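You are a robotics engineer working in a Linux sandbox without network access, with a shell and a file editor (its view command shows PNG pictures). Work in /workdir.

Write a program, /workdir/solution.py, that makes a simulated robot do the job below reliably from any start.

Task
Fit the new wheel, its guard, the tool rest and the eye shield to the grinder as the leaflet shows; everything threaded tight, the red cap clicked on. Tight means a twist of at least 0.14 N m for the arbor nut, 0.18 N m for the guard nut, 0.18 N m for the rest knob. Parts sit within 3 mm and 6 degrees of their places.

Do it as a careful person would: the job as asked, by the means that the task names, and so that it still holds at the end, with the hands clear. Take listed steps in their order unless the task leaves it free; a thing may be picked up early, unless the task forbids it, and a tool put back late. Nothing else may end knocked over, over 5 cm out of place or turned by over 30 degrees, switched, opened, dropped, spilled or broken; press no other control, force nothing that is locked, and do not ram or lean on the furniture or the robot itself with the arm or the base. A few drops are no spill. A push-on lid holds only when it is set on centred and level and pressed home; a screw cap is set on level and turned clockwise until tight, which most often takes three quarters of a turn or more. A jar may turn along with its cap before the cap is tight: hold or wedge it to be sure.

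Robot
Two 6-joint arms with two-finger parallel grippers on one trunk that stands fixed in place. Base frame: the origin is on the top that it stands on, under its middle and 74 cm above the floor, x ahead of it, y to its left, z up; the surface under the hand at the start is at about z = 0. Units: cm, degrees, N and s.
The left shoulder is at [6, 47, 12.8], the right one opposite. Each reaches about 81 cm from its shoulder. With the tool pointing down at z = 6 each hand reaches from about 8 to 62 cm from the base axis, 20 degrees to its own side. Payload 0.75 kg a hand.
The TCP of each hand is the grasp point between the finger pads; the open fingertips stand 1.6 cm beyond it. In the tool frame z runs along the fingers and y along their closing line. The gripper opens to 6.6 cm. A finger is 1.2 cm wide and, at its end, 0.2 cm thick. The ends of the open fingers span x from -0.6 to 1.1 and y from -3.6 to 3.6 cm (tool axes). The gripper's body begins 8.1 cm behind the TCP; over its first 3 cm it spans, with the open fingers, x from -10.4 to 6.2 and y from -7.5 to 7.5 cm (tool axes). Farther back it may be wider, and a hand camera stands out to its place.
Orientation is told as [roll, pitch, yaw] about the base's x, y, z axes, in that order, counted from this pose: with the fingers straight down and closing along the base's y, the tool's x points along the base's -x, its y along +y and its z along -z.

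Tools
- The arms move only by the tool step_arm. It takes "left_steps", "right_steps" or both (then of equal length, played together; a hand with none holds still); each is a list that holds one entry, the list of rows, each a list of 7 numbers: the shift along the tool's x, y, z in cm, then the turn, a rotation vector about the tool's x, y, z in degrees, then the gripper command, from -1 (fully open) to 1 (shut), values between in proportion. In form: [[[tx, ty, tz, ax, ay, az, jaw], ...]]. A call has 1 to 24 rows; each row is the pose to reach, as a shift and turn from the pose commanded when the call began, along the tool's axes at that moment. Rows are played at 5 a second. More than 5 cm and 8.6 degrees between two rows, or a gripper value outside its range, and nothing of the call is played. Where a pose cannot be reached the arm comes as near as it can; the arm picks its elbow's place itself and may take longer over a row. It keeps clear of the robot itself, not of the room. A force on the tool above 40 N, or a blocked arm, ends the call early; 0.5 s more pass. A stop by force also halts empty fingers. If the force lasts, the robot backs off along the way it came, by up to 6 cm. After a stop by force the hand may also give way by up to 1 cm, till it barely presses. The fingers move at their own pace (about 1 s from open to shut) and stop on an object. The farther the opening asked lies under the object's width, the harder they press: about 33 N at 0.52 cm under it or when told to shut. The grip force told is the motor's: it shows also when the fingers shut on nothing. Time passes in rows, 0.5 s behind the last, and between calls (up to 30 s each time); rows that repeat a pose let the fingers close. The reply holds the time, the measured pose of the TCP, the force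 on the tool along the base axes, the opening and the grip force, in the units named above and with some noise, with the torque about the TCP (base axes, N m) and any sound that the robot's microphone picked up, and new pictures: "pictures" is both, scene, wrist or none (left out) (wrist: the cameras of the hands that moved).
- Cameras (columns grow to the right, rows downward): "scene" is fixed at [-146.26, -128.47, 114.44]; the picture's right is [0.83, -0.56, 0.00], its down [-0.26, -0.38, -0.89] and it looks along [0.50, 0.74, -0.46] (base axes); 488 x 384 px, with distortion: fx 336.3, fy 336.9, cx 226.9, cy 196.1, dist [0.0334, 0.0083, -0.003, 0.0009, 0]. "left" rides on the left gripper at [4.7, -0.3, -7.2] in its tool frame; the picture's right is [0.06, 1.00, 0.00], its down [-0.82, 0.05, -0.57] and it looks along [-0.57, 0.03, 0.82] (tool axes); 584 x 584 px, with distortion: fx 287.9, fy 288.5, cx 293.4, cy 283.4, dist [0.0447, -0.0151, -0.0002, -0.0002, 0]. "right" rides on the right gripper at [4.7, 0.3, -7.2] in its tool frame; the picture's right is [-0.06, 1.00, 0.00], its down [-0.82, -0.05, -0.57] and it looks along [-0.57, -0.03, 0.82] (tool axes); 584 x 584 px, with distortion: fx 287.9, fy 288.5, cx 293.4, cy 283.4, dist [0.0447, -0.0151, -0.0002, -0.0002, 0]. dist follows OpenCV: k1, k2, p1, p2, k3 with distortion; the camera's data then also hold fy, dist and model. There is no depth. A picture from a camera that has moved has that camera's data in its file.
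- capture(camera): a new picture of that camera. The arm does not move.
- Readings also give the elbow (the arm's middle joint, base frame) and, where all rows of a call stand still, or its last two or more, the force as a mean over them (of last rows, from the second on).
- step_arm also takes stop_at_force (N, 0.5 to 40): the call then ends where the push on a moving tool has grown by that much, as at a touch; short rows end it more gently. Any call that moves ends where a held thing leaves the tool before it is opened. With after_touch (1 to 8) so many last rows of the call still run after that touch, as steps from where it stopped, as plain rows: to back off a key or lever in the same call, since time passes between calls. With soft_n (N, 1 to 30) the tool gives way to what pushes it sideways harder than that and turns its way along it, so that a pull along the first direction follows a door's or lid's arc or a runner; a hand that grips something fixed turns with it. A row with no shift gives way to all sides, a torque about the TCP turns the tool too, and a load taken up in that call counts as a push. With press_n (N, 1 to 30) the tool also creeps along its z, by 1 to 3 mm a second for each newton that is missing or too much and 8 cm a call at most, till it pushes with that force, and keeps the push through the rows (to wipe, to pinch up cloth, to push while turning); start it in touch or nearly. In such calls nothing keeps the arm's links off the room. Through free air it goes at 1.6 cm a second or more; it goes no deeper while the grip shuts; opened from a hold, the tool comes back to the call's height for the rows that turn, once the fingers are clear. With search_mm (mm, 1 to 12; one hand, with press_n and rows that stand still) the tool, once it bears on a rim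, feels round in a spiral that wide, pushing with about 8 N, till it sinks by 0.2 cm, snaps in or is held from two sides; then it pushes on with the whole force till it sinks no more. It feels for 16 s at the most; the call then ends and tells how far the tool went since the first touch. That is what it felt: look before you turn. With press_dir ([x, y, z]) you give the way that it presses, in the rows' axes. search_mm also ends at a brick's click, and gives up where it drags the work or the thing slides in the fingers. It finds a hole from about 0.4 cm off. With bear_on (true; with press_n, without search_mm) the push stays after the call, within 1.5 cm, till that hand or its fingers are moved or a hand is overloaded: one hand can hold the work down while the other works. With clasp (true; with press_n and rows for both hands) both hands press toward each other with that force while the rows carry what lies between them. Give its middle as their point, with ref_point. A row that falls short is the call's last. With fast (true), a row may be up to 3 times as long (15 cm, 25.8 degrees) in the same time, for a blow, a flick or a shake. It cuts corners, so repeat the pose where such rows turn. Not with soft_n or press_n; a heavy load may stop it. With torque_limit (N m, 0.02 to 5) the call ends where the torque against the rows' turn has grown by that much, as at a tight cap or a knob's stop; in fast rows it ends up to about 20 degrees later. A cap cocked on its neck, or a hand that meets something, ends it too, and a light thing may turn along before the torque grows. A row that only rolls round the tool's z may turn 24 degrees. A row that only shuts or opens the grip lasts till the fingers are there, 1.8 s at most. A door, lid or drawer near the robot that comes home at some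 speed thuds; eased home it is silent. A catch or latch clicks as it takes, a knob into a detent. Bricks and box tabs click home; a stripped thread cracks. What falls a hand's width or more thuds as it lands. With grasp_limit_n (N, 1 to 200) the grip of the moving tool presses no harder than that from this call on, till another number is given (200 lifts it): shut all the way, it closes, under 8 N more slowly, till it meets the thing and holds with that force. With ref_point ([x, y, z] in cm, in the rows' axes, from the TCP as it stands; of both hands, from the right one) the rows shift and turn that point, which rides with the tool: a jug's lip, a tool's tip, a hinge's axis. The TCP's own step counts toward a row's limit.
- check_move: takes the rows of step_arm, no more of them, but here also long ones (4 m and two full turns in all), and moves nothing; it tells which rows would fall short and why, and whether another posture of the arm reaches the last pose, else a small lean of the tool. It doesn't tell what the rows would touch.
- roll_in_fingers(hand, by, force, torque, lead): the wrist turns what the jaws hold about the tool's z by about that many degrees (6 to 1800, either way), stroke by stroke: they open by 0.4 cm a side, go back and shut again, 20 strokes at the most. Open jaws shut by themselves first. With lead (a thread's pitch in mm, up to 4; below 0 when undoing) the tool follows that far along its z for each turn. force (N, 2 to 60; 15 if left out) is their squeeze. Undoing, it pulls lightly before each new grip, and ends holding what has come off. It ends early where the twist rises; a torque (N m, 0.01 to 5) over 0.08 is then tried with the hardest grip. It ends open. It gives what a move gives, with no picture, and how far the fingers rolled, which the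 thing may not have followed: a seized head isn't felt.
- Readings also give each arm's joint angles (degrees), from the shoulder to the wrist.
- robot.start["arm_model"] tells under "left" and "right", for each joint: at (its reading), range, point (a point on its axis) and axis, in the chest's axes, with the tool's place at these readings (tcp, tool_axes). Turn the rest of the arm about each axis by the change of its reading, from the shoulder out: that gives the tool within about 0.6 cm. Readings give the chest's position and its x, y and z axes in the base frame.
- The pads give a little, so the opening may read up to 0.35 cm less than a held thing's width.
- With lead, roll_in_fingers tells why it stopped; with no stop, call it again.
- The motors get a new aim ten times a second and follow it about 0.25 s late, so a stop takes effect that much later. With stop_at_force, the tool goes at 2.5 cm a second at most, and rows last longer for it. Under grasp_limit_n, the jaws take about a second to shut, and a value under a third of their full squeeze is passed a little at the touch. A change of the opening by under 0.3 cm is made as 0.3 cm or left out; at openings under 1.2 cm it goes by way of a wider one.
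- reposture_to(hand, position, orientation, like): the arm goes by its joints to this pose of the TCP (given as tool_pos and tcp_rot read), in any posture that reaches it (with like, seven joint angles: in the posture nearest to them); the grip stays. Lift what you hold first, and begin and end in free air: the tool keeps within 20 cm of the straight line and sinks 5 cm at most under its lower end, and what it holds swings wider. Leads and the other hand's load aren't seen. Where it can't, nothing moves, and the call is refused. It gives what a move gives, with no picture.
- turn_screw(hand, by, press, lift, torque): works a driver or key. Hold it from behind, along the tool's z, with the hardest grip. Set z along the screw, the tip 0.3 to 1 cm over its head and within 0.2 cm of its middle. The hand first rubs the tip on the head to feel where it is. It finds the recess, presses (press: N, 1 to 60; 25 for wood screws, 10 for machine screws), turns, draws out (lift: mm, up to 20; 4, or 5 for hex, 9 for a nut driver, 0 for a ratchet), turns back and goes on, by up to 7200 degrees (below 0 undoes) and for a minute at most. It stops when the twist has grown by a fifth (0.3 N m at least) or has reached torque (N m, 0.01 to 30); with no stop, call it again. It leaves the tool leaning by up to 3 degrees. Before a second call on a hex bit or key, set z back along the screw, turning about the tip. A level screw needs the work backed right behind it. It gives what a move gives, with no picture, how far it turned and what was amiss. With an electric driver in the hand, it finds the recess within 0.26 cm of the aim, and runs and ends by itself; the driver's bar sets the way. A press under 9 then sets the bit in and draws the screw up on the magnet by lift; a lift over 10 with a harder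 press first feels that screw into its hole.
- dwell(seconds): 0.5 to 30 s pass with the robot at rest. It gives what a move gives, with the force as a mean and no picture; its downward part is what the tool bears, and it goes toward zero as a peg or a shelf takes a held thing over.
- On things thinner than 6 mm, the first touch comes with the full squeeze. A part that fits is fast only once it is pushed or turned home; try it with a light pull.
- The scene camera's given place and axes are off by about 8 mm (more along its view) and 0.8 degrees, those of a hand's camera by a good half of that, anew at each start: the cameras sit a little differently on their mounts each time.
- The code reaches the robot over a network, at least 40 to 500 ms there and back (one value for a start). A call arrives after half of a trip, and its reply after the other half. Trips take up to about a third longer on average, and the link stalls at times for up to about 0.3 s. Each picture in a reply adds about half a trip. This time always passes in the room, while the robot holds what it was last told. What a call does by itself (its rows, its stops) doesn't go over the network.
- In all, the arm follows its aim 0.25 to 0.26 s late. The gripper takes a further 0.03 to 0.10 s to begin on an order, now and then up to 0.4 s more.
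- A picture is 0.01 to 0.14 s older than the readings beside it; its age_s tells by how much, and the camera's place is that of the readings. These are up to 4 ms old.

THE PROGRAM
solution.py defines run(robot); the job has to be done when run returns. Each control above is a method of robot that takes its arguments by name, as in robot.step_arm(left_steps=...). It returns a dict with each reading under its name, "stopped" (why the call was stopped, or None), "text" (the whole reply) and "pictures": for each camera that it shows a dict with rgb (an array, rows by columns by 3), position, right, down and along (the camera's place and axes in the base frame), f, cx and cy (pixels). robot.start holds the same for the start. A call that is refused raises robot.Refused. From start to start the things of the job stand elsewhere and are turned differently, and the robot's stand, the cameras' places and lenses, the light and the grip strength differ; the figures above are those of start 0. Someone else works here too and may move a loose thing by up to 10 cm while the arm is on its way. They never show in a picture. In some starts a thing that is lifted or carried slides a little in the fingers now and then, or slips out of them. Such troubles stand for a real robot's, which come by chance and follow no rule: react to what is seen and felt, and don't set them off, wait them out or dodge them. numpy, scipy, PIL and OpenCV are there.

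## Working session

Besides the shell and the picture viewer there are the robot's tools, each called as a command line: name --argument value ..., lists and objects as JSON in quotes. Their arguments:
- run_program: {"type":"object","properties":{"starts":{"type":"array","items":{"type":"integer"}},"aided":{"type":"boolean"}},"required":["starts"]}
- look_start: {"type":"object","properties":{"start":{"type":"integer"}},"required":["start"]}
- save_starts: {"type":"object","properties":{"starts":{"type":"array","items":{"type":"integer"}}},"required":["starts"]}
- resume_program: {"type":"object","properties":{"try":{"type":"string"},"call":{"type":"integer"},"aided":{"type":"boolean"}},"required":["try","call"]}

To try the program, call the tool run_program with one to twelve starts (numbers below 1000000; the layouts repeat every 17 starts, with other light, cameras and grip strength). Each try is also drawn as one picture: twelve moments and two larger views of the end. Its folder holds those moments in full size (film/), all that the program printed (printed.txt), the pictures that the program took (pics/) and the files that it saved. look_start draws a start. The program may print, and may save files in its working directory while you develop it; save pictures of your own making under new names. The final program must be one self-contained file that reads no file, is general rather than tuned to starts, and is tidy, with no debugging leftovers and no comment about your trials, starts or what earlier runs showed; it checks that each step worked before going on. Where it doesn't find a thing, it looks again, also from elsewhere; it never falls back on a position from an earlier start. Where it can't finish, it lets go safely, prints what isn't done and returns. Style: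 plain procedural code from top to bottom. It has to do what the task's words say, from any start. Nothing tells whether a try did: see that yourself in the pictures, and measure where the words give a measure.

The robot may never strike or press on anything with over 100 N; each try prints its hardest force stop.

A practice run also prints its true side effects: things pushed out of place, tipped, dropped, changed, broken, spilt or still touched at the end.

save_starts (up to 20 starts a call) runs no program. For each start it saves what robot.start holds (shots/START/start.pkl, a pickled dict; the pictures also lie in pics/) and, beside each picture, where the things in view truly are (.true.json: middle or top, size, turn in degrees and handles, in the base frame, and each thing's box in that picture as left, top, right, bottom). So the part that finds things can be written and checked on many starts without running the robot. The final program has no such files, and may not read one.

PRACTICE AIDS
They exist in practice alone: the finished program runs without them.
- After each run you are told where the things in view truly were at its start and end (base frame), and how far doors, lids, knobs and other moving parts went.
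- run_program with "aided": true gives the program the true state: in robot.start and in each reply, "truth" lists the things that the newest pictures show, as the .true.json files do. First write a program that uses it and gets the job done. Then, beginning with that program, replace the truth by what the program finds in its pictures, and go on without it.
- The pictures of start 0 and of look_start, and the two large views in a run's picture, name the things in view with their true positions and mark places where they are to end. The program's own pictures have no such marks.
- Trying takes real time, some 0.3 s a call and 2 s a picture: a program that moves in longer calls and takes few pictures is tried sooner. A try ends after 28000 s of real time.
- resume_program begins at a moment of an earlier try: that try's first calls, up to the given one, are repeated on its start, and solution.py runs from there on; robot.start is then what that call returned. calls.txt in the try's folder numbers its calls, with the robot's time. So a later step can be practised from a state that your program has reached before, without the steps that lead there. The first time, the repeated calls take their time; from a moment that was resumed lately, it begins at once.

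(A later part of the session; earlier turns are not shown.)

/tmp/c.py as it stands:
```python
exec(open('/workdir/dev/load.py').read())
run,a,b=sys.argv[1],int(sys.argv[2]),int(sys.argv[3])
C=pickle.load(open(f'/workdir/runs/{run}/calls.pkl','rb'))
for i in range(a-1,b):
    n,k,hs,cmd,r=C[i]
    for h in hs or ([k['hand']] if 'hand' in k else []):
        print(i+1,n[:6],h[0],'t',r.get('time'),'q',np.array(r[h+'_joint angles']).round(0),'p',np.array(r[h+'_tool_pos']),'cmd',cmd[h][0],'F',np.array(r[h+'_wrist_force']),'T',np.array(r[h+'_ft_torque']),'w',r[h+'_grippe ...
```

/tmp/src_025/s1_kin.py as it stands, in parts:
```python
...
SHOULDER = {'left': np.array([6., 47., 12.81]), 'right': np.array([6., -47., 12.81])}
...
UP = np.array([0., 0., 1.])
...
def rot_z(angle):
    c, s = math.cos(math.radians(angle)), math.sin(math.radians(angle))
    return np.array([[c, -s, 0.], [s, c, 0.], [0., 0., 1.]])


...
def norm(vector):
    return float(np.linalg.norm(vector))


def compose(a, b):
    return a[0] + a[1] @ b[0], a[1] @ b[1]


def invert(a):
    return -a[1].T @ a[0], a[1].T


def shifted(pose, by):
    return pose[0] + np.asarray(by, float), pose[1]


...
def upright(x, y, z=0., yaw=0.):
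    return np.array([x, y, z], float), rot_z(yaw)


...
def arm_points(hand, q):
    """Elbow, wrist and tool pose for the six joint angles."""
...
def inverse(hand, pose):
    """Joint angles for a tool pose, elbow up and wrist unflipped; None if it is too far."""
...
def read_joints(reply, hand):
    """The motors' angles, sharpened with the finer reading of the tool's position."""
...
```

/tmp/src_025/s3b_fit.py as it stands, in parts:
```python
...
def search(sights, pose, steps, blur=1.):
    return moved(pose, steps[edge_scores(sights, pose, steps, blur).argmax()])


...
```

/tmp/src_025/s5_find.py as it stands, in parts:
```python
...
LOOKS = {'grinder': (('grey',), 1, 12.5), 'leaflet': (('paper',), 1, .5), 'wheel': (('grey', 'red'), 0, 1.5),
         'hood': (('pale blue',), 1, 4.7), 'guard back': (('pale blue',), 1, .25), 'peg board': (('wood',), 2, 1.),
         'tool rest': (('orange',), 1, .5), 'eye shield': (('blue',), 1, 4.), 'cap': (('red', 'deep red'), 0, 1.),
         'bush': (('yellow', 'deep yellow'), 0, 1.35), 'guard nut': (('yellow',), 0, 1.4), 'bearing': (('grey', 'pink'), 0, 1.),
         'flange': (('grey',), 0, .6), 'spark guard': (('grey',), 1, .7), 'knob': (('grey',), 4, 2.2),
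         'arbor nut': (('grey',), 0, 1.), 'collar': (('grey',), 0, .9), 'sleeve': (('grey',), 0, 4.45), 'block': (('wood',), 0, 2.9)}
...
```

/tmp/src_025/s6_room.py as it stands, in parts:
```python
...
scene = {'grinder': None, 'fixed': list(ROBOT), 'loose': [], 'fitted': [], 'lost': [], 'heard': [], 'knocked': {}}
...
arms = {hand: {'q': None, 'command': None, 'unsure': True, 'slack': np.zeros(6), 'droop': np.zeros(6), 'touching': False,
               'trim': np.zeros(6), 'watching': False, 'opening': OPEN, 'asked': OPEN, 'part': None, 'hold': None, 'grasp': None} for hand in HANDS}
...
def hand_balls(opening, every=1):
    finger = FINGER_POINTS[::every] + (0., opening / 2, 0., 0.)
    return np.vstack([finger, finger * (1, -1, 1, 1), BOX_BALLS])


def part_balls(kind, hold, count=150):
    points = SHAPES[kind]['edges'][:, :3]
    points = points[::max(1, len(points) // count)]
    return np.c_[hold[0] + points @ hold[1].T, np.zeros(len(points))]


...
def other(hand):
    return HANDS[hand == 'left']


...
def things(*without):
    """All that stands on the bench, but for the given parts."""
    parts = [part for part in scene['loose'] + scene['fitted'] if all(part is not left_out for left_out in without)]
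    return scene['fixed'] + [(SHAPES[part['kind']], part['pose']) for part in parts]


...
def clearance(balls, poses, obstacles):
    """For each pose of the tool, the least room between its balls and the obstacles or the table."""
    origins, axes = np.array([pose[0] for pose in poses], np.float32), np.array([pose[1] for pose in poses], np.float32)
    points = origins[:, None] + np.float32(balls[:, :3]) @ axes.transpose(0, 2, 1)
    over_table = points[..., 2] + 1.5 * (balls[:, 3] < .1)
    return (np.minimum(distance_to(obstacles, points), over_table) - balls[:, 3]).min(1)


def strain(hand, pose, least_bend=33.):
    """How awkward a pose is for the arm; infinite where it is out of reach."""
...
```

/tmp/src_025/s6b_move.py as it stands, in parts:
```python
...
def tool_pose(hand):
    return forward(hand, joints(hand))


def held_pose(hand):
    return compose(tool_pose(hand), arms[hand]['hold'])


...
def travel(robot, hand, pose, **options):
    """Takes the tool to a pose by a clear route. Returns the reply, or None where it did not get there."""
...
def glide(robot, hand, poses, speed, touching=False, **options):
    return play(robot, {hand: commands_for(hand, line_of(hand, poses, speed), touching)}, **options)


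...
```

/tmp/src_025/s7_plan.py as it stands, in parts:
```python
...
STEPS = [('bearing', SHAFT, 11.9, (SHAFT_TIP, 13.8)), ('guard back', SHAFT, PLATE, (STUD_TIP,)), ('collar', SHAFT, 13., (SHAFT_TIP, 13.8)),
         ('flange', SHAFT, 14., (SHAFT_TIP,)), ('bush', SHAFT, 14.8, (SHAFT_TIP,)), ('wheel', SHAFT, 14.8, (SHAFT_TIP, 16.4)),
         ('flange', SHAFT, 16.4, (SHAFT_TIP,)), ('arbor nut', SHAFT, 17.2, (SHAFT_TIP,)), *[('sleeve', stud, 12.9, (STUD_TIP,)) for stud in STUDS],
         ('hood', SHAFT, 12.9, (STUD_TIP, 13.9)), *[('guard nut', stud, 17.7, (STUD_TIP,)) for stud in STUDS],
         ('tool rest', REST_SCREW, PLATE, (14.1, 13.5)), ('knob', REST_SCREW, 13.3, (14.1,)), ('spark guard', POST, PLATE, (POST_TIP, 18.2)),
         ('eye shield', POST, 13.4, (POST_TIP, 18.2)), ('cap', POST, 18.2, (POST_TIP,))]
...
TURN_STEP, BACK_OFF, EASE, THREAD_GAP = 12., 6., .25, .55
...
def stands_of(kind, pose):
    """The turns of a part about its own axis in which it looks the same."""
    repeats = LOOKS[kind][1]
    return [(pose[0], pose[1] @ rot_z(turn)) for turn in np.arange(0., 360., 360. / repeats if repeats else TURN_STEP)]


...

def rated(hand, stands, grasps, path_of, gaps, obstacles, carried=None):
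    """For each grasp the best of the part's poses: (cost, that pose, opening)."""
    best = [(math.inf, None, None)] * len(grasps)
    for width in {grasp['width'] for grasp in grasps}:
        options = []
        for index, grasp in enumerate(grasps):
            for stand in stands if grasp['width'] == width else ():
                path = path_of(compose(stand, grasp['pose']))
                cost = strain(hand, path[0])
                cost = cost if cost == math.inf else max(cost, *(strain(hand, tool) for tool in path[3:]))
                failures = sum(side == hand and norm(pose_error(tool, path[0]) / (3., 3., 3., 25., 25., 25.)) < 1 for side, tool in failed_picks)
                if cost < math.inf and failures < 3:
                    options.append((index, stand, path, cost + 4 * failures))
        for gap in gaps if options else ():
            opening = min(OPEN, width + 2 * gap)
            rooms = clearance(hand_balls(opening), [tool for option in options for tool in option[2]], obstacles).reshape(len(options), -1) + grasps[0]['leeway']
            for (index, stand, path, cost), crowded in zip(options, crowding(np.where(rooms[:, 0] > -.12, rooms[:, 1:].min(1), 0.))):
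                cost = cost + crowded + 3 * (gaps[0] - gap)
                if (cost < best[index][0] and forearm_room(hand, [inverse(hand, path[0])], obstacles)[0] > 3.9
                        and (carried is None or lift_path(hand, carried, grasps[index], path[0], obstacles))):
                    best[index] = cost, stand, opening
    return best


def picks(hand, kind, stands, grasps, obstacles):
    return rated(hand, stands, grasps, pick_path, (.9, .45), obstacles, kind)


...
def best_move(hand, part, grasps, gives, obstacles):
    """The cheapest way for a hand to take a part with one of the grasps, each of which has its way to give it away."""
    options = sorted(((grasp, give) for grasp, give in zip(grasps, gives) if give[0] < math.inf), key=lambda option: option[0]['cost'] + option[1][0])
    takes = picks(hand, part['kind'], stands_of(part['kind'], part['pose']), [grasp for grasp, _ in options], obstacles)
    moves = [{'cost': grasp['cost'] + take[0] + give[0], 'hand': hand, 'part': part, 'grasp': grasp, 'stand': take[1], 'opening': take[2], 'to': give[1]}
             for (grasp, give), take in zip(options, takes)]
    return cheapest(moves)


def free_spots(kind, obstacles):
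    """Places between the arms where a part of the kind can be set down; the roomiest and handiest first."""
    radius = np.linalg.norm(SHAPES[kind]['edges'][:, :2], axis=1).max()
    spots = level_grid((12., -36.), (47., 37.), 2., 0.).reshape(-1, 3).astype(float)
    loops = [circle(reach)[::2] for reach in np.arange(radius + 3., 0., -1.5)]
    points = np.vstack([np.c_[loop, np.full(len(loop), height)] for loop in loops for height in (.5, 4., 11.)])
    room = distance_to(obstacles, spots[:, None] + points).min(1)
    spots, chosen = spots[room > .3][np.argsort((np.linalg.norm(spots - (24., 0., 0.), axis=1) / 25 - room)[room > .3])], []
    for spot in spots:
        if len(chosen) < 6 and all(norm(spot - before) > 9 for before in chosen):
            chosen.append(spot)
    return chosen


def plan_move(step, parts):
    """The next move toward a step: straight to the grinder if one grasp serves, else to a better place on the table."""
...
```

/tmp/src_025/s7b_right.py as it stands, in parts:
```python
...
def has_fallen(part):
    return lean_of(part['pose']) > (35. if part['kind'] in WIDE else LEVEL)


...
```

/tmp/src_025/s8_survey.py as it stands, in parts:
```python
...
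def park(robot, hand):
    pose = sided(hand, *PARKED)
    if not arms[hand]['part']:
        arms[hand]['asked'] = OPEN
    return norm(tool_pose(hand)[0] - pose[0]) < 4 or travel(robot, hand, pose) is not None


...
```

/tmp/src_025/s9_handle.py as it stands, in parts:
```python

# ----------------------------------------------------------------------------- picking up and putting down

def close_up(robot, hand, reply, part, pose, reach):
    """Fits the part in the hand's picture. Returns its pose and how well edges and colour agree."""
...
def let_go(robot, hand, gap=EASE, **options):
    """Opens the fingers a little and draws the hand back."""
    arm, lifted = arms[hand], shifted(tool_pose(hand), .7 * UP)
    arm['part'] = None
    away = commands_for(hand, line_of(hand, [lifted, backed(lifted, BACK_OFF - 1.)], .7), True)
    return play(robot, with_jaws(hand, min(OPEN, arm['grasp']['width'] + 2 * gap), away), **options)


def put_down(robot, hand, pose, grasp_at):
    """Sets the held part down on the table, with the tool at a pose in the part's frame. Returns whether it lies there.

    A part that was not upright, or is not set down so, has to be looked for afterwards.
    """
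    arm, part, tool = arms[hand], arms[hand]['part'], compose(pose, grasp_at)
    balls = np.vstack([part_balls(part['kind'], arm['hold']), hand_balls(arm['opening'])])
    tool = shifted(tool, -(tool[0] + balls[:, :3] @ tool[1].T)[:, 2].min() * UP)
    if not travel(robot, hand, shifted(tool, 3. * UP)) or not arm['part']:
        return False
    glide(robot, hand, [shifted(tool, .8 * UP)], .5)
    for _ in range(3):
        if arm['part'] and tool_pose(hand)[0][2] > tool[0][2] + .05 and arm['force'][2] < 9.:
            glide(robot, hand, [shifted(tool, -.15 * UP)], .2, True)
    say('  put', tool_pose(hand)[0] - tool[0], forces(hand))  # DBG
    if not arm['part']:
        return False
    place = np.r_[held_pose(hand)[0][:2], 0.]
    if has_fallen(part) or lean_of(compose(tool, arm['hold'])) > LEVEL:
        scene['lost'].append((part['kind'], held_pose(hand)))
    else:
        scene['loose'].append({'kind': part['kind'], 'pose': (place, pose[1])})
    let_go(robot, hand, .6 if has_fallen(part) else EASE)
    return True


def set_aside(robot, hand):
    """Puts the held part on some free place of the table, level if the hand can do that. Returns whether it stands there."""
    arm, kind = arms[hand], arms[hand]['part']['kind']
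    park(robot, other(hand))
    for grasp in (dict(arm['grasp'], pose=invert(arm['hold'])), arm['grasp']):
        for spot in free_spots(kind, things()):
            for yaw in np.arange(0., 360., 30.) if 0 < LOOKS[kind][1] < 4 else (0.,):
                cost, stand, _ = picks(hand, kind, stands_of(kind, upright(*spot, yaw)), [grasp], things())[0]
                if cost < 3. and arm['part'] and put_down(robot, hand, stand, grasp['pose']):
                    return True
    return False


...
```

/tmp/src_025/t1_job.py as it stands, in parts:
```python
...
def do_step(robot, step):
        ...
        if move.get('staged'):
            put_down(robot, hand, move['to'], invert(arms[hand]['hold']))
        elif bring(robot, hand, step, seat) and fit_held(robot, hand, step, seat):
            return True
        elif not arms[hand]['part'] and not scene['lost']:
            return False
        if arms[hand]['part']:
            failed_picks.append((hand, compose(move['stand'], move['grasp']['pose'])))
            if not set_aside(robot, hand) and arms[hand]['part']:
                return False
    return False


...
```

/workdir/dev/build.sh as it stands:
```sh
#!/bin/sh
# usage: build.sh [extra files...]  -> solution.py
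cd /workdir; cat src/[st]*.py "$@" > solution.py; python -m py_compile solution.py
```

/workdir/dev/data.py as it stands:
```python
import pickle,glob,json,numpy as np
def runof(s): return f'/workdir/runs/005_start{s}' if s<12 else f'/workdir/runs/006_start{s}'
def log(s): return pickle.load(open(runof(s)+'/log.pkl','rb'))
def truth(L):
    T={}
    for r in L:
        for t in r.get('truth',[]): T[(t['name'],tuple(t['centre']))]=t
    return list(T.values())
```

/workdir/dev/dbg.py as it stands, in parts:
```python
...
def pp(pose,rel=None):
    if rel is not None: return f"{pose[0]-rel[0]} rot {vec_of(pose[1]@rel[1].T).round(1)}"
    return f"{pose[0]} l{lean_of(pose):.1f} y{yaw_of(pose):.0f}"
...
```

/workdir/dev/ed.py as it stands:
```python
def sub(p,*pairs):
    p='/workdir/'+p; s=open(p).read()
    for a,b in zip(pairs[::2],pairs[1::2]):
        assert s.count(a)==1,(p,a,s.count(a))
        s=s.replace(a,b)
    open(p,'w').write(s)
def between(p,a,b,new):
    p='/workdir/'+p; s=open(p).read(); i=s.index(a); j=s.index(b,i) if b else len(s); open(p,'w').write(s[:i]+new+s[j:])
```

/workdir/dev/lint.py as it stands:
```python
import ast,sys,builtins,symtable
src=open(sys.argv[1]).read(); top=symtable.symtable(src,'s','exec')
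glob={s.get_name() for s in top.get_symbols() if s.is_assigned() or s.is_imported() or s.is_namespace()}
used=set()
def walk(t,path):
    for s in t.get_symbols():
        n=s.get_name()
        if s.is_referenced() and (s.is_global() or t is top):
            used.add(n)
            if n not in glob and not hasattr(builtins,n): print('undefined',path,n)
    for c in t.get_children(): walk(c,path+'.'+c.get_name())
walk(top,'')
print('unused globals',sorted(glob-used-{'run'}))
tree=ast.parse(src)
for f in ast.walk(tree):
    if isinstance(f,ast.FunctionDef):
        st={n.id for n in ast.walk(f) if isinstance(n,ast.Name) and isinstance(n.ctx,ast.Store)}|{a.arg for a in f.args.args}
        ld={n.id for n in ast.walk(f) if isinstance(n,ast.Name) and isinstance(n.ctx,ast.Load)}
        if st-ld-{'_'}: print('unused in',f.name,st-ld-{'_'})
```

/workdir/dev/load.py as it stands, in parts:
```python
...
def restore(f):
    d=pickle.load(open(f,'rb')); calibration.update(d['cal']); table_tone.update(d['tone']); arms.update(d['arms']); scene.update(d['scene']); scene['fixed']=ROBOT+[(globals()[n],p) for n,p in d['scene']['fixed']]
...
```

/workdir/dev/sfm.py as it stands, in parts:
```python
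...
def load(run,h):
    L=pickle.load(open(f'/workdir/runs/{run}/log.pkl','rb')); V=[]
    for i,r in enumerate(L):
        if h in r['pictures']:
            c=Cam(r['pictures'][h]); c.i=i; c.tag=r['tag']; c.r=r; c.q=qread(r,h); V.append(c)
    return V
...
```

```bash
cd /workdir; cat > /tmp/c2.py <<'E'
exec(open('/workdir/dev/load.py').read())
R=[]
for d in sorted(glob.glob('/workdir/runs/02[0-5]_*')+glob.glob('/workdir/runs/019_*')):
    try: L=open(d+'/out.txt').read().split('\n'); C=pickle.load(open(d+'/calls.pkl','rb'))
    except Exception: continue
    for l in L:
        m=re.match(r'\d+ ===== (.+?) [\d.]+ (left|right)',l)
        if m: kind,h=m.groups()
        if ' picked ' in l:
            i=int(l.split()[0])-1
            if i+2>len(C): continue
            def st(j):
                q=read_joints(C[j][4],h); qc=inverse(h,C[j][3][h]); e,w,t=arm_points(h,q); x=np.diff([SHOULDER[h],e,w,t[0]],axis=0)@rot_z(q[0])[:,0]
                return q,qc,x
            try: q,qc,x=st(i); q0=st(i-1)[0]
            except Exception: continue
            nxt=[c for c in C[i+1:i+3] if h in c[2]]
            R.append((kind,h,d[14:],i+1,q0[1],q[1],q[1]-qc[1],*x,x.sum(),bool(nxt and nxt[0][4].get('stopped') and 'left the tool' not in nxt[0][4]['stopped'])))
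import collections
for k in sorted({r[0] for r in R}):
    rows=sorted([r for r in R if r[0]==k],key=lambda r:-(r[7]+.55*r[8]+.2*r[9]))
    print(k,len(rows),'median lag',np.median([r[6] for r in rows]).round(2))
    seen=set()
    for r in rows[:40 if k=='wheel' else 2]:
        key=(r[2],round(r[4]))
        if key not in seen: print('    ',r[1][0],r[2],r[3],np.array(r[4:11]).round(1),r[11])
        seen.add(key)
E
OMP_NUM_THREADS=1 python /tmp/c2.py
```

```text
arbor nut 54 median lag 2.46
     r 023_start1007 206 [55.1 53.2  3.8 27.6 30.   9.6 67.2] False
     r 022_start106 264 [54.9 52.6  3.4 27.4 30.   9.5 66.9] False
bearing 59 median lag 1.97
     r 021_start110 23 [51.4 49.3  3.2 26.6 30.   5.3 61.9] False
     r 022_start110 23 [51.2 49.   3.2 26.5 30.   5.6 62.1] False
bush 55 median lag 2.09
     l 022_start117 168 [58.7 56.4  3.8 28.3 30.  12.6 70.9] False
     l 020_start7 106 [54.3 51.8  3.2 27.3 30.   6.3 63.5] False
cap 51 median lag 2.19
     l 021_start102 860 [52.5 50.5  3.2 26.9 30.   6.8 63.7] False
     l 023_start1002 742 [50.6 45.3  3.  25.5 28.7 10.3 64.5] False
collar 64 median lag 2.27
     r 020_start8 91 [53.4 51.2  3.1 27.1 30.   7.  64.1] False
     r 020_start11 67 [50.2 47.5  3.1 26.1 29.9  6.4 62.5] False
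eye shield 67 median lag 1.6
     l 023_start1005 597 [35.9 32.9  2.7 21.3 29.7  0.2 51.2] False
     l 021_start104 774 [36.  32.7  2.6 21.2 29.7  0.3 51.2] False
flange 119 median lag 2.25
     r 025_start1023 89 [51.6 48.8  3.6 26.5 29.8 10.2 66.6] False
     r 020_start3 93 [51.4 48.3  3.4 26.4 29.8 10.2 66.4] False
guard back 55 median lag 2.84
     r 020_start1 44 [52.7 51.1  3.3 27.1 30.   7.  64. ] False
     r 023_start1004 44 [52.2 50.5  3.4 26.9 30.   6.9 63.9] False
guard nut 159 median lag 2.23
     l 023_start1010 344 [56.3 53.   3.4 27.6 29.9 13.6 71.1] False
     l 025_start1027 403 [56.3 53.   3.3 27.5 29.9 13.6 71. ] False
hood 41 median lag 2.44
     r 022_start118 354 [36.5 34.   3.4 21.7 29.7  8.1 59.5] False
     r 022_start110 404 [42.5 41.4  3.3 24.3 30.  -6.9 47.4] False
knob 64 median lag 2.08
     r 020_start12 524 [48.  46.2  3.4 25.8 30.   3.3 59.1] False
     l 022_start106 700 [53.5 43.9  2.9 25.1 28.  10.5 63.7] False
sleeve 169 median lag 1.89
     l 025_start1020 286 [50.8 50.2  3.  26.9 30.   7.6 64.4] False
     r 022_start106 376 [54.8 53.6  2.8 27.7 30.   1.8 59.4] False
spark guard 76 median lag 2.11
     l 022_start115 842 [52.1 52.2  1.1 27.3 29.9  1.6 58.9] False
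     l 025_start1016 595 [52.  52.2  1.1 27.4 29.9  1.6 58.8] False
tool rest 46 median lag 1.74
     r 019_start10 108 [ 39.7  34.9   2.7  22.1  28.  -12.   38. ] False
     r 020_start15 505 [23.1 19.4  2.6 15.6 28.6 -3.9 40.3] False
wheel 74 median lag 2.25
     r 023_start1006 308 [60.  61.8 -2.3 29.3 29.7  4.4 63.3] True
     r 023_start1006 264 [59.4 61.5 -0.3 29.2 29.7  4.2 63. ] True
     r 023_start1006 279 [58.3 60.8  1.6 29.1 29.7  4.2 62.9] True
     r 023_start1006 203 [56.2 56.2  2.3 28.2 29.9  6.2 64.3] True
     r 023_start1006 248 [55.1 54.9  3.1 28.  30.   5.9 63.8] True
     r 025_start1023 165 [54.  53.9  3.4 27.8 30.   4.  61.7] True
     r 023_start1003 190 [47.9 46.7  4.  25.9 29.9  4.4 60.2] False
     r 021_start102 205 [48.8 47.7  3.9 26.2 30.   2.7 58.9] False
     r 025_start1020 169 [47.1 45.5  4.  25.6 29.9  4.5 59.9] False
     r 022_start118 157 [41.6 39.   3.5 23.5 29.6  1.2 54.3] False
     r 023_start1002 167 [41.3 38.6  3.4 23.4 29.5  1.1 53.9] False
     r 025_start1014 147 [40.2 37.6  3.6 23.  29.4  0.9 53.4] False
     r 020_start1 140 [39.8 37.5  3.7 23.  29.4  0.1 52.5] False
     l 025_start1021 129 [36.2 34.5  3.6 21.9 29.8 -0.9 50.8] False
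     l 020_start1 128 [34.3 32.4  3.7 21.1 29.6  1.7 52.4] False
     r 025_start1021 149 [32.8 29.8  3.5 20.1 28.6  1.1 49.8] False
     l 020_start3 154 [35.8 33.1  3.3 21.4 29.3 -7.  43.7] False
     r 025_start1017 152 [31.7 28.6  3.6 19.6 28.6  1.4 49.6] False
     l 023_start1006 142 [33.1 30.7  3.4 20.4 29.4 -5.4 44.4] False
     l 025_start1023 130 [33.2 30.6  3.1 20.4 29.3 -5.4 44.3] False
     r 023_start1007 160 [32.5 29.   3.3 19.8 28.5 -0.1 48.2] False
     r 022_start106 210 [31.1 27.6  3.3 19.2 28.3 -2.4 45.1] False
     r 023_start1000 181 [26.5 22.6  3.2 17.  28.2  3.9 49.1] False
     l 025_start1017 140 [14.4 10.7  3.  11.4 28.   0.1 39.6] False
     l 023_start1000 161 [14.2 10.3  3.  11.2 28.1  0.4 39.7] False
     l 022_start107 159 [13.6  9.5  2.8 10.8 28.  -2.4 36.5] False
     l 021_start107 161 [13.7  9.3  2.5 10.7 28.  -2.4 36.3] False
     l 023_start1008 128 [13.5  9.2  2.4 10.7 28.  -2.3 36.4] False
     l 022_start110 189 [ 9.3  4.3  2.4  8.2 27.6  3.8 39.5] False
     l 023_start1011 126 [ 9.2  4.2  2.3  8.1 27.5  3.8 39.4] False
     l 020_start8 246 [11.6  4.9  2.6  8.5 25.   6.6 40.1] False
     r 022_start110 202 [ 7.8  1.2  2.1  6.6 25.8  1.9 34.3] False
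     r 023_start1011 139 [ 7.6  0.9  2.1  6.4 25.8  2.  34.2] False
     l 022_start106 197 [ 4.3 -0.3  2.6  5.8 27.4 -0.2 32.9] False
     l 023_start1007 148 [ 4.4 -0.4  2.5  5.8 27.4 -0.2 32.9] False
```

```bash
cd /workdir; cat > /tmp/e.py <<'E'
exec(open('/workdir/dev/ed.py').read())
sub('src/s7_plan.py',
"""                cost = cost if cost == math.inf else max(cost, *(strain(hand, tool) for tool in path[3:]))
""","""                cost = cost if cost == math.inf else max(cost, *(strain(hand, tool) for tool in path[3:])) + load_cost(hand, carried, path[0])
""",
"def rated(",'''def load_cost(hand, kind, tool):
    """The shoulder can't raise the heavy wheel once the upper arm leans far out."""
    lean = inverse(hand, tool)[1] * (kind == 'wheel')
    return math.inf if lean > 50. else (max(0., lean - 39.) / 5) ** 2


def rated(''',
"np.arange(radius + 3., 0., -1.5)]","np.arange(radius + (MARGIN if kind == 'wheel' else 3.), 0., -1.5)]",
"(np.linalg.norm(spots - (24., 0., 0.), axis=1) / 25 - room)","(np.linalg.norm(spots - (24., 0., 0.), axis=1) / PULL - room)")
E
python /tmp/e.py; grep -n "FIELD_REACH *[,=]" src/s2a_solids.py | head -2; cat > /tmp/w.py <<'E'
exec(open('/workdir/dev/load.py').read())
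import sys
def show(m):
    if m['cost']==math.inf: return 'none'
    s=f"{m['cost']:.2f} {m.get('hand')} {m['grasp']['tilt']}"
    if m.get('staged'):
        scene['loose'].remove(m['part']); p={'kind':'wheel','pose':upright(*m['to'][0])}; scene['loose'].append(p); n=plan_move(STEPS[5],[p]); scene['loose'].pop(); scene['loose'].append(m['part'])
        s+=f" S {m['to'][0][:2]} q2 {inverse(m['hand'],compose(m['to'],m['grasp']['pose']))[1]:.0f} -> {n['cost']:.2f} {n['hand']} {n['grasp']['tilt']} q2 {inverse(n['hand'],compose(n['stand'],n['grasp']['pose']))[1]:.0f}"
    return s
seen=set()
for d in sorted(glob.glob('/workdir/runs/025_*')+glob.glob('/workdir/runs/023_*')):
    L=int(d.split('start')[1])%17
    if L in seen or L%2!=int(sys.argv[1]): continue
    try: restore(d+'/after4.pkl')
    except Exception: continue
    seen.add(L)
    parts=[p for p in scene['loose'] if p['kind']=='wheel']
    scene['loose']=[p for p in scene['loose'] if p is not parts[0]]; 
    class Lst(list):
        def remove(s,x): s[:]=[p for p in s if p is not x]
    scene['loose']=Lst(scene['loose']+parts)
    out=[]
    for MARGIN,PULL in ((3.,25),(1.2,25),(.8,10)):
        out.append(show(plan_move(STEPS[5],parts)))
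        if 'S' not in out[0] and float(out[0].split()[0])<5: break
    print(L,*out,sep=' | ',flush=True)
E
export OMP_NUM_THREADS=1; python /tmp/w.py 0 > /tmp/w0 & python /tmp/w.py 1 > /tmp/w1; wait; cat /tmp/w0 /tmp/w1
```

```text
6:EDGE_STEP, FIELD_STEP, FIELD_REACH = .1, .08, 4.
126:    nearest = np.full(len(flat), FIELD_REACH, np.float32)
14 | 4.84 left 0.0 S [18. -2.] q2 30 -> 2.34 right 10.0 q2 31 | 4.84 left 0.0 S [18. -2.] q2 30 -> 2.34 right 10.0 q2 31 | 4.84 left 0.0 S [18. -2.] q2 30 -> 2.34 right 10.0 q2 31
16 | 6.44 left 0.0 S [16. 10.] q2 11 -> 3.94 right 15.0 q2 39 | 6.44 left 0.0 S [18.  8.] q2 15 -> 3.94 right 15.0 q2 38 | 6.44 left 0.0 S [18.  8.] q2 15 -> 3.94 right 15.0 q2 38
0 | 7.43 left 20.0 | 6.36 left 0.0 S [24. -4.] q2 36 -> 3.86 right 15.0 q2 31 | 6.36 left 0.0 S [14. 10.] q2 10 -> 3.86 right 15.0 q2 38
2 | 2.54 left 10.0
4 | 6.58 left 0.0 S [18.  4.] q2 21 -> 4.08 right 15.0 q2 32 | 6.58 left 0.0 S [20.  4.] q2 21 -> 4.08 right 15.0 q2 39 | 6.58 left 0.0 S [20.  2.] q2 24 -> 4.08 right 15.0 q2 38
6 | 2.65 left 10.0
8 | 8.38 left -20.0 | 8.38 left -20.0 | 8.38 left -20.0
10 | 3.72 left 15.0
12 | 2.53 left 10.0
15 | 7.84 left 20.0 | 7.84 left 20.0 | 7.84 left 20.0
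3 | 7.67 left 20.0 | 6.46 left 0.0 S [14. 10.] q2 10 -> 3.96 right 15.0 q2 38 | 6.46 left 0.0 S [14. 10.] q2 10 -> 3.96 right 15.0 q2 38
5 | 2.57 left 10.0
7 | 2.50 left 10.0
9 | 2.55 left 10.0
11 | 4.98 left 0.0 S [14. 10.] q2 10 -> 2.48 right 10.0 q2 41 | 4.84 left 0.0 S [14.  6.] q2 16 -> 2.34 right 10.0 q2 33 | 4.84 left 0.0 S [14.  6.] q2 16 -> 2.34 right 10.0 q2 33
13 | 2.60 left 10.0
1 | 4.84 left 0.0 S [26.  2.] q2 28 -> 2.34 right 10.0 q2 38 | 4.84 left 0.0 S [24.  2.] q2 27 -> 2.34 right 10.0 q2 37 | 4.84 left 0.0 S [24.  0.] q2 30 -> 2.34 right 10.0 q2 37
```

```bash
cd /workdir; awk '$1>=394 && $1<=414' runs/025_start1027/out.txt | cut -c1-200; python /tmp/c.py 025_start1027 402 412 | cut -c1-250; awk '$1>=268 && $1<=280' runs/025_start1026/out.txt | cut -c1-200; for s in 023_start1001 025_start1018; do awk '/===== wheel/{p=1} /STEP 5/{p=0} p' runs/$s/out.txt | grep "picked\|measured\|aim\|seen\|down" | cut -c1-150; done
```

```text
394   ! step_arm stopped in row 4 (left hand): the torque grew by the amount asked; the commanded pose is now the measured one
394  turned 19 0.05 -18 -27 0.31 HALT F [-0.7  1.8 -3.8] T [-0.18 -0.03 -0.2 ] w 2.44 g 32.7 true 
396 STEP 12 guard nut 1900
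396 ===== guard nut 2.22 left 40.0 [ 22.84 -21.27  -0.  ] l0.0 y-72  1901 95
398   close 0.74 0.77 [ 23.06 -21.51  -0.  ] l0.0 y-72 true 
399   close 0.72 0.83 [ 23.1  -21.52  -0.  ] l0.0 y-72 true 
401   near [ 0.09 -0.03  0.07] F [-3.1 16.   0.1] T [-0.18 -0.07 -0.01] w 4.41 g 0.0
403 picked F [-0.1  1.2 -5.4] T [-0.12 -0.08  0.01] w 2.46 g 32.7 [0.08 0.   0.02] rot [-0.1 -0.1  0.1]
407    fits [0.69, 0.7, 0.7, 0.7]
407 measured 0.69 [ 0.03  0.07 -0.04 -0.03 -0.09  0.  ] [31.12 10.97 20.01] l0.4 y43 true 
407 aim [-0.11  0.11  2.31] rot [-0.4 -0.  -0.1] F [  2.7 -11.1   2.6] T [0.17 0.02 0.1 ] w 2.44 g 32.7
408   sink 18.85 [0.01 0.04 1.43] rot [-0.7 -0.2 -0.1] F [ 1.2 -1.6  2.7] T [0.14 0.   0.07] w 2.44 g 33.5
409   ! step_arm stopped in row 16 (left hand): the force on the tool passed its limit at 40 N (the readings are from after the stop); the commanded pose is now the measured one
409   sink 18.05 [0.07 0.02 0.69] rot [-0.  -0.1  0.4] F [-0.7  0.   2.7] T [0.03 0.02 0.14] w 2.44 g 33.2
410    fits [0.74, 0.75, 0.75, 0.75]
410 measured 0.74 [-0.01 -0.01 -0.07  0.15 -0.08  0.  ] [31.28 10.87 18.31] l0.3 y43 true 
410 down True
411 swing 24.0 -144.0
412  turned 0 0.51 0 -145 0.19  F [-10.9   9.2   1.5] T [-0.13 -0.13  0.05] w 2.44 g 33.3 true 
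414    fits [0.79]
414  nut 0.79 [ 0.03 -0.02  0.59] rot [0. 0. 0.]
414   mend [ 0.23 -0.16 -0.23]
402 step_a l t 1208.2 q [79. 56.  0. 47. -8. 34.  7.] p [ 21.06 -22.48   3.07] cmd [ 21.28 -22.83   4.29] F [-3.4 15.9  0. ] T [-0.17 -0.04 -0.03] w 2.46 
403 step_a l t 1211.0 q [79. 53.  0. 42. -7. 42.  6.] p [ 21.25 -22.38   9.03] cmd [ 21.35 -22.76  13.92] F [-0.1  1.2 -5.4] T [-0.12 -0.08  0.01] w 2.46 
404 step_a l t 1216.7 q [ 73.  24.   0.  64. -41. 103. 107.] p [30.7   8.73 23.71] cmd [30.79  9.43 25.76] F [ 1.9 -7.9  1.1] T [-0.16  0.03 -0.09] w 2.44 
405 step_a r t 1220.7 q [ 60.  -4.   0. 107.  11.  40. -26.] p [26.3  -6.48 20.55] cmd [26.29 -6.44 21.17] F [0.9 0.6 4.4] T [-0.17  0.08  0.02] w 6.59 
406 step_a l t 1222.3 q [ 73.  24.   0.  66. -40. 102. 109.] p [30.78  8.79 22.62] cmd [30.84  9.21 24.43] F [  2.7 -11.1   2.6] T [0.17 0.02 0.1 ] w 2.44 
408 step_a l t 1224.8 q [ 73.  24.   0.  68. -40. 100. 110.] p [30.88  8.71 21.73] cmd [31.04  8.72 21.98] F [ 1.2 -1.6  2.7] T [0.14 0.   0.07] w 2.44 
409 step_a l t 1228.8 q [ 73.  25.   0.  68. -40. 100. 110.] p [30.94  8.64 20.97] cmd [30.94  8.64 20.84] F [-0.7  0.   2.7] T [0.03 0.02 0.14] w 2.44 stopped in row 16 (left hand): the force on the to
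411 step_a r t 1233.6 q [ 11. -30.   0. 101.  -7. 110.   0.] p [ 24.41 -45.86  31.66] cmd [ 24.01 -46.07  32.42] F [ 0.8  0.6 -5. ] T [ 0.08 -0.17  0.02] w 6.59 
412 step_a l t 1238.7 q [ 42.   2.   0. 100.  35.  59. -76.] p [31.49 10.36 20.03] cmd [31.98 10.35 20.57] F [-10.9   9.2   1.5] T [-0.13 -0.13  0.05] w 2.44 
269    fits [0.77, 0.76, 0.78]
269 seen 0.77 [0.01 0.02 0.03] rot [-0.1 -0.  -0. ] true 
269 STEP 9 sleeve 1281
269 ===== sleeve 2.44 right -30.0 [ 15.94 -39.57  -0.  ] l0.0 y36  1282 84
272   close 0.69 0.8 [ 15.94 -39.48  -0.  ] l0.0 y36 true 
273   close 0.54 0.89 [ 15.92 -39.47  -0.  ] l0.0 y36 true 
275   ! step_arm {'right hand out of reach, approached as far as the arm can': "row 2 (row 2: the arm would meet the robot's body; short by 0.4 cm and 0.0 degrees)"}
275   near [0.22 0.17 0.55] F [ 1.5 -0.1  3.3] T [-0.05  0.14 -0.06] w 3.08 g 0.1
276   near [0.23 0.14 0.55] F [0.3 0.3 2.5] T [-0.07  0.11 -0.02] w 3.08 g 0.1
277   near [0.2  0.12 0.55] F [ 0.5 -0.2  2.7] T [-0.1   0.17  0.06] w 3.08 g 0.1
279 picked F [ 0.3 -0.2 -4.7] T [ 0.1  -0.18  0.01] w 1.18 g 33.2 [-0.1   0.    0.58] rot [-0.3 -0.3  0.1]
130 picked F [ 0.9 -0.4 -8.6] T [ 0.03 -0.06  0.03] w 5.07 g 20.6 [-0.01  0.   -0.09] rot [0.  0.1 0. ]
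134 measured 0.61 [-0.05 -0.12 -0.05 -0.43  0.15  0.  ] [40.48 -1.77 18.7 ] l0.5 y96 true 
134 aim [-0.12  0.    3.9 ] rot [0.  0.5 0.2] F [ 10.9 -15.7   1.5] T [ 0.13  0.26 -0.01] w 5.06 g 20.4
136 measured 0.61 [ 0.   -0.   -0.03  0.   -0.38 -0.  ] [40.52 -1.72 16.94] l0.2 y96 true 
137 down True
139 seen 0.71 [-0.05 -0.03 -0.07] rot [ 0.  -0.1 -0. ] true 
143 picked F [ 0.8 -0.7 -8.6] T [ 0.03 -0.09  0.06] w 5.07 g 20.4 [-0.06  0.   -0.1 ] rot [ 0.1 -0.1 -0. ]
147 measured 0.63 [-0.06 -0.08 -0.08 -0.7   0.08  0.  ] [40.53 -1.89 18.6 ] l0.9 y96 true 
147 aim [-0.1  -0.09  3.8 ] rot [ 0.3  0.9 -0.1] F [ 11.4 -15.    1.8] T [ 0.1   0.29 -0.02] w 5.07 g 19.7
149 measured 0.62 [-0.    0.    0.    0.35 -0.35  0.  ] [40.55 -1.87 16.89] l0.5 y96 true 
152 down True
154 seen 0.7 [-0.09  0.02 -0.07] rot [ 0. -0. -0.] true 
```

```bash
cd /workdir; cat > /tmp/a.py <<'E'
import glob,re
R=[]
for d in sorted(glob.glob('runs/01[6-9]_*')+glob.glob('runs/02*')):
    try: L=open(d+'/out.txt').read().split('\n')
    except Exception: continue
    cur=None
    for l in L:
        m=re.match(r'\d+ ===== (.+?) [\d.]+ (left|right) (-?[\d.]+)',l)
        if m: cur={'tilt':float(m[3]),'h':m[2],'d':d[5:]} if m[1]=='wheel' else None
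        if cur and ' picked ' in l:
            m=re.search(r'w ([\d.]+) g ([\d.]+) \[(.*?)\]',l); cur.update(w=float(m[1]),g=float(m[2]),z=float(m[3].split()[2]))
        if cur and ' measured ' in l and 'z' in cur:
            v=[float(x) for x in re.search(r'\[(.*?)\]',l)[1].split()]; R.append((cur['tilt'],cur['z'],cur['g'],round((v[3]**2+v[4]**2)**.5,1),v[2],cur['h'],cur['d'])); cur=None
        if cur and 'LOST' in l and 'z' in cur: R.append((cur['tilt'],cur['z'],cur['g'],'LOST',0,cur['h'],cur['d'])); cur=None
for r in sorted(R,key=lambda r:(r[0],r[1])): print(*r)
E
python /tmp/a.py
```

```text
Traceback (most recent call last):
  File "/tmp/a.py", line 13, in <module>
    v=[float(x) for x in re.search(r'\[(.*?)\]',l)[1].split()]; R.append((cur['tilt'],cur['z'],cur['g'],round((v[3]**2+v[4]**2)**.5,1),v[2],cur['h'],cur['d'])); cur=None
                         ~~~~~~~~~~~~~~~~~~~~~~~~~^^^
TypeError: 'NoneType' object is not subscriptable
```

```bash
cd /workdir; sed -i "s/if cur and ' measured ' in l and/if cur and l.split()[1:2]==['measured'] and/" /tmp/a.py; python /tmp/a.py
```

```text
0.0 -0.12 21.5 0.2 -0.12 right 018_start1
0.0 -0.07 22.4 0.1 -0.05 right 020_start1
10.0 -0.25 32.4 0.3 -0.15 right 025_start1021
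10.0 -0.21 32.9 0.6 -0.14 left 020_start12
10.0 -0.15 32.5 0.4 -0.17 left 018_start7
10.0 -0.15 32.7 0.5 -0.05 left 022_start111
10.0 -0.15 32.8 0.7 0.19 right 023_start1000
10.0 -0.14 20.5 0.3 -0.09 left 021_start104
10.0 -0.14 26.1 0.7 0.08 left 025_start1016
10.0 -0.13 32.8 0.5 0.01 left 018_start9
10.0 -0.13 33.1 2.1 -0.06 left 021_start108
10.0 -0.13 30.2 0.5 0.16 left 022_start115
10.0 -0.13 29.2 4.8 -0.16 left 023_start1010
10.0 -0.11 20.1 0.3 -0.05 left 025_start1015
10.0 -0.1 32.6 0.9 -0.08 left 022_start108
10.0 -0.1 28.0 0.4 -0.13 left 025_start1012
10.0 -0.1 32.4 3.8 -0.2 left 025_start1027
10.0 -0.09 33.4 0.5 -0.01 left 020_start7
10.0 -0.08 20.8 LOST 0 left 022_start107
10.0 -0.08 27.9 0.6 0.07 left 023_start1009
10.0 -0.07 21.3 LOST 0 left 021_start107
10.0 -0.07 33.3 1.0 0.13 right 025_start1017
10.0 -0.06 29.6 0.0 -0.04 left 018_start2
10.0 -0.04 33.1 0.3 -0.13 left 023_start1005
10.0 -0.03 30.2 0.5 -0.03 left 018_start5
10.0 -0.03 32.4 0.4 -0.04 left 025_start1026
10.0 -0.02 32.5 0.6 -0.14 left 023_start1008
10.0 0.05 32.6 0.3 -0.15 right 025_start1014
15.0 -0.25 32.8 0.1 -0.02 right 023_start1002
15.0 -0.23 29.5 1.2 -0.06 right 021_start102
15.0 -0.17 27.8 0.6 -0.1 left 021_start112
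15.0 -0.14 28.5 1.4 0.1 left 025_start1013
15.0 -0.11 32.5 0.2 -0.32 right 022_start106
15.0 -0.1 32.7 0.2 -0.17 right 022_start110
15.0 -0.1 24.6 0.3 -0.39 right 023_start1003
15.0 -0.08 32.1 0.0 -0.34 right 025_start1020
15.0 -0.07 21.6 1.6 -0.21 right 023_start1011
15.0 -0.05 27.3 0.1 -0.06 right 022_start118
15.0 -0.04 24.9 0.7 -0.19 right 023_start1007
20.0 -0.3 31.5 6.5 -0.25 left 025_start1023
20.0 -0.17 27.4 2.5 -0.18 left 023_start1006
20.0 -0.13 32.5 0.0 0.03 left 022_start117
20.0 -0.1 32.2 3.7 -0.0 left 018_start10
20.0 -0.1 20.4 0.7 -0.08 left 025_start1018
20.0 -0.09 33.3 0.4 0.06 left 018_start6
20.0 -0.09 20.6 0.5 -0.05 left 023_start1001
20.0 -0.08 33.1 3.6 -0.18 left 020_start13
30.0 -0.2 32.3 2.3 -0.1 left 018_start8
30.0 -0.14 30.6 LOST 0 left 020_start8
30.0 -0.1 23.0 1.3 -0.23 left 020_start11
30.0 -0.07 30.1 1.9 -0.33 left 020_start8
30.0 -0.05 30.7 1.5 -0.29 left 020_start0
30.0 -0.05 32.8 2.7 -0.68 left 020_start15
30.0 -0.03 22.3 1.9 -0.5 left 018_start3
30.0 -0.02 23.2 LOST 0 left 020_start14
30.0 -0.0 23.0 1.5 0.27 left 020_start3
30.0 0.03 27.4 LOST 0 left 020_start4
30.0 0.05 28.7 1.1 -0.34 left 020_start16
```

```bash
cd /workdir; cat > /tmp/e.py <<'E'
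exec(open('/workdir/dev/ed.py').read())
between('src/s7_plan.py','def load_cost(','def rated(','''def load_cost(hand, tool):
    """The shoulder can lower the heavy wheel anywhere, but not raise it once the upper arm leans far out."""
    lean = inverse(hand, tool)[1]
    return math.inf if lean > 50. else (max(0., lean - 39.) / 5) ** 2


''')
sub('src/s7_plan.py',
"""                cost = cost if cost == math.inf else max(cost, *(strain(hand, tool) for tool in path[3:])) + load_cost(hand, carried, path[0])
""","""                if cost < math.inf:
                    cost = max(cost, *(strain(hand, tool) for tool in path[3:])) + (load_cost(hand, path[0]) if heavy else 0.)
""",
"def rated(hand, stands, grasps, path_of, gaps, obstacles, carried=None):","def rated(hand, stands, grasps, path_of, gaps, obstacles, carried=None, heavy=False):",
"""def picks(hand, kind, stands, grasps, obstacles):
    return rated(hand, stands, grasps, pick_path, (.9, .45), obstacles, kind)""",
"""def picks(hand, kind, stands, grasps, obstacles, heavy=False):
    return rated(hand, stands, grasps, pick_path, (.9, .45), obstacles, kind, heavy)""",
"""    takes = picks(hand, part['kind'], stands_of(part['kind'], part['pose']), [grasp for grasp, _ in options], obstacles)
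""","""    kind = part['kind']
    takes = picks(hand, kind, stands_of(kind, part['pose']), [grasp for grasp, _ in options], obstacles, kind == 'wheel')
""",
"(MARGIN if kind","(1.2 if kind","/ PULL - room","/ 25 - room")
E
python /tmp/e.py; sed -i 's/for MARGIN,PULL in .*/for _ in (0,):/' /tmp/w.py
export OMP_NUM_THREADS=1; python /tmp/w.py 0 > /tmp/w0 & python /tmp/w.py 1 > /tmp/w1; wait; cat /tmp/w0 /tmp/w1
```

```text
14 | 4.84 left 0.0 S [18. -2.] q2 30 -> 2.34 right 10.0 q2 31
16 | 6.44 left 0.0 S [18.  8.] q2 15 -> 3.94 right 15.0 q2 38
0 | 6.36 left 0.0 S [24. -4.] q2 36 -> 3.86 right 15.0 q2 31
2 | 2.54 left 10.0
4 | 6.58 left 0.0 S [20.  4.] q2 21 -> 4.08 right 15.0 q2 39
6 | 2.65 left 10.0
8 | 8.01 left 15.0 S [ 12. -16.] q2 52 -> 4.01 right 15.0 q2 14
10 | 3.72 left 15.0
12 | 2.53 left 10.0
15 | 7.84 left 20.0
3 | 6.46 left 0.0 S [14. 10.] q2 10 -> 3.96 right 15.0 q2 38
5 | 2.57 left 10.0
7 | 2.50 left 10.0
9 | 2.55 left 10.0
11 | 4.84 left 0.0 S [14.  6.] q2 16 -> 2.34 right 10.0 q2 33
13 | 2.60 left 10.0
1 | 4.84 left 0.0 S [24.  2.] q2 27 -> 2.34 right 10.0 q2 37
```

```bash
cd /workdir; cat > /tmp/e.py <<'E'
exec(open('/workdir/dev/ed.py').read())
between('src/s9_handle.py','def set_aside(','\n\n# ------','''def set_down_here(robot, hand):
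    """Lowers the held part onto whatever is under it and lets go."""
    arm, tool = arms[hand], tool_pose(hand)
    balls = np.vstack([part_balls(arm['part']['kind'], arm['hold']), hand_balls(arm['opening'])])
    tools = [shifted(tool, -drop * UP) for drop in np.arange(0., max(.1, (tool[0] + balls[:, :3] @ tool[1].T)[:, 2].min()), .1)]
    rooms = clearance(balls, tools, things())
    glide(robot, hand, [tools[np.argmin(np.r_[rooms[1:] > min(.1, rooms[0] - .05), False])]], .4, True)
    if arm['part']:
        scene['lost'].append((arm['part']['kind'], held_pose(hand)))
        let_go(robot, hand)


def set_aside(robot, hand):
    """Puts the held part on some free place of the table, level if the hand can do that."""
    arm, kind = arms[hand], arms[hand]['part']['kind']
    park(robot, other(hand))
    for limit, grasp in ((3., dict(arm['grasp'], pose=invert(arm['hold']))), (3., arm['grasp']), (9., arm['grasp'])):
        for spot in free_spots(kind, things()):
            for yaw in np.arange(0., 360., 30.) if 0 < LOOKS[kind][1] < 4 else (0.,):
                cost, stand, _ = picks(hand, kind, stands_of(kind, upright(*spot, yaw)), [grasp], things())[0]
                if cost < limit:
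                    put_down(robot, hand, stand, grasp['pose'])
                if not arm['part']:
                    return
    set_down_here(robot, hand)
''')
sub('src/t1_job.py',"""            if not set_aside(robot, hand) and arms[hand]['part']:
                return False
""","""            set_aside(robot, hand)
""")
sub('src/s9_handle.py',
""" with the tool at a pose in the part's frame. Returns whether it lies there.
""",""" with the tool at a pose in the part's frame, if the hand gets there.
""",
"""    if not travel(robot, hand, shifted(tool, 3. * UP)) or not arm['part']:
        return False
    glide(robot, hand, [shifted(tool, .8 * UP)], .5)""","""    if not travel(robot, hand, shifted(tool, 3. * UP)) or not arm['part']:
        return
    glide(robot, hand, [shifted(tool, .8 * UP)], .5)""",
"""    if not arm['part']:
        return False
    place =""","""    if not arm['part']:
        return
    place =""",
"""    let_go(robot, hand, .6 if has_fallen(part) else EASE)
    return True
""","""    let_go(robot, hand, .6 if has_fallen(part) else EASE)
""")
E
python /tmp/e.py; grep -n "put_down\|set_aside\|set_down_here" src/*.py; sed -n '/^def set_aside/,/^SEEN/p' src/s9_handle.py | tail -8
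```

```text
src/s9_handle.py:87:def put_down(robot, hand, pose, grasp_at):
src/s9_handle.py:112:def set_down_here(robot, hand):
src/s9_handle.py:124:def set_aside(robot, hand):
src/s9_handle.py:133:                    put_down(robot, hand, stand, grasp['pose'])
src/s9_handle.py:136:    set_down_here(robot, hand)
src/t1_job.py:209:            put_down(robot, hand, move['to'], invert(arms[hand]['hold']))
src/t1_job.py:216:            set_aside(robot, hand)
src/t1_job.py:240:            put_down(robot, move['hand'], move['to'], invert(arms[move['hand']]['hold']))
src/t1_job.py:257:            set_aside(robot, hand)
                if not arm['part']:
                    return
    set_down_here(robot, hand)


# ----------------------------------------------------------------------------- watching the work

SEEN = .36
```

```bash
cd /workdir; cat > /tmp/a.py <<'E'
exec(open('/workdir/dev/load.py').read())
restore('/workdir/runs/025_start1023/end.pkl')
print(arms['right']['part'] and arms['right']['part']['kind'], pp(held_pose('right')))
def glide(robot,hand,poses,*a,**k): print('glide',pp(tool_pose(hand)),'->',pp(poses[0]))
def let_go(robot,hand): print('let go'); arms[hand]['part']=None
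def park(*a): pass
def put_down(robot,hand,pose,at): print('put',pp(pose))
set_aside(None,'right'); print(scene['lost'])
E
OMP_NUM_THREADS=1 python /tmp/a.py && sh dev/build.sh dev/dbg.py; python dev/lint.py solution.py; rm -rf /tmp/src_026; cp -r src /tmp/src_026
```

```text
wheel [21.89  5.34  2.03] l22.1 y110
put [24. 14.  0.] l0.0 y108
put [14. 10.  0.] l0.0 y144
put [24. 14.  0.] l0.0 y108
put [14. 10.  0.] l0.0 y144
put [24. 14.  0.] l0.0 y108
put [14. 10.  0.] l0.0 y144
glide [18.61  5.44  5.03] l167.3 y-74 -> [18.61  5.44  5.03] l167.3 y-74
let go
[('wheel', (array([21.89,  5.34,  2.03]), array([[-0.32, -0.94,  0.11],
       [ 0.9 , -0.26,  0.36],
       [-0.31,  0.21,  0.93]])))]
unused globals ['os', 'restore', 'shot', 'z']
unused in started {'robot'}
```

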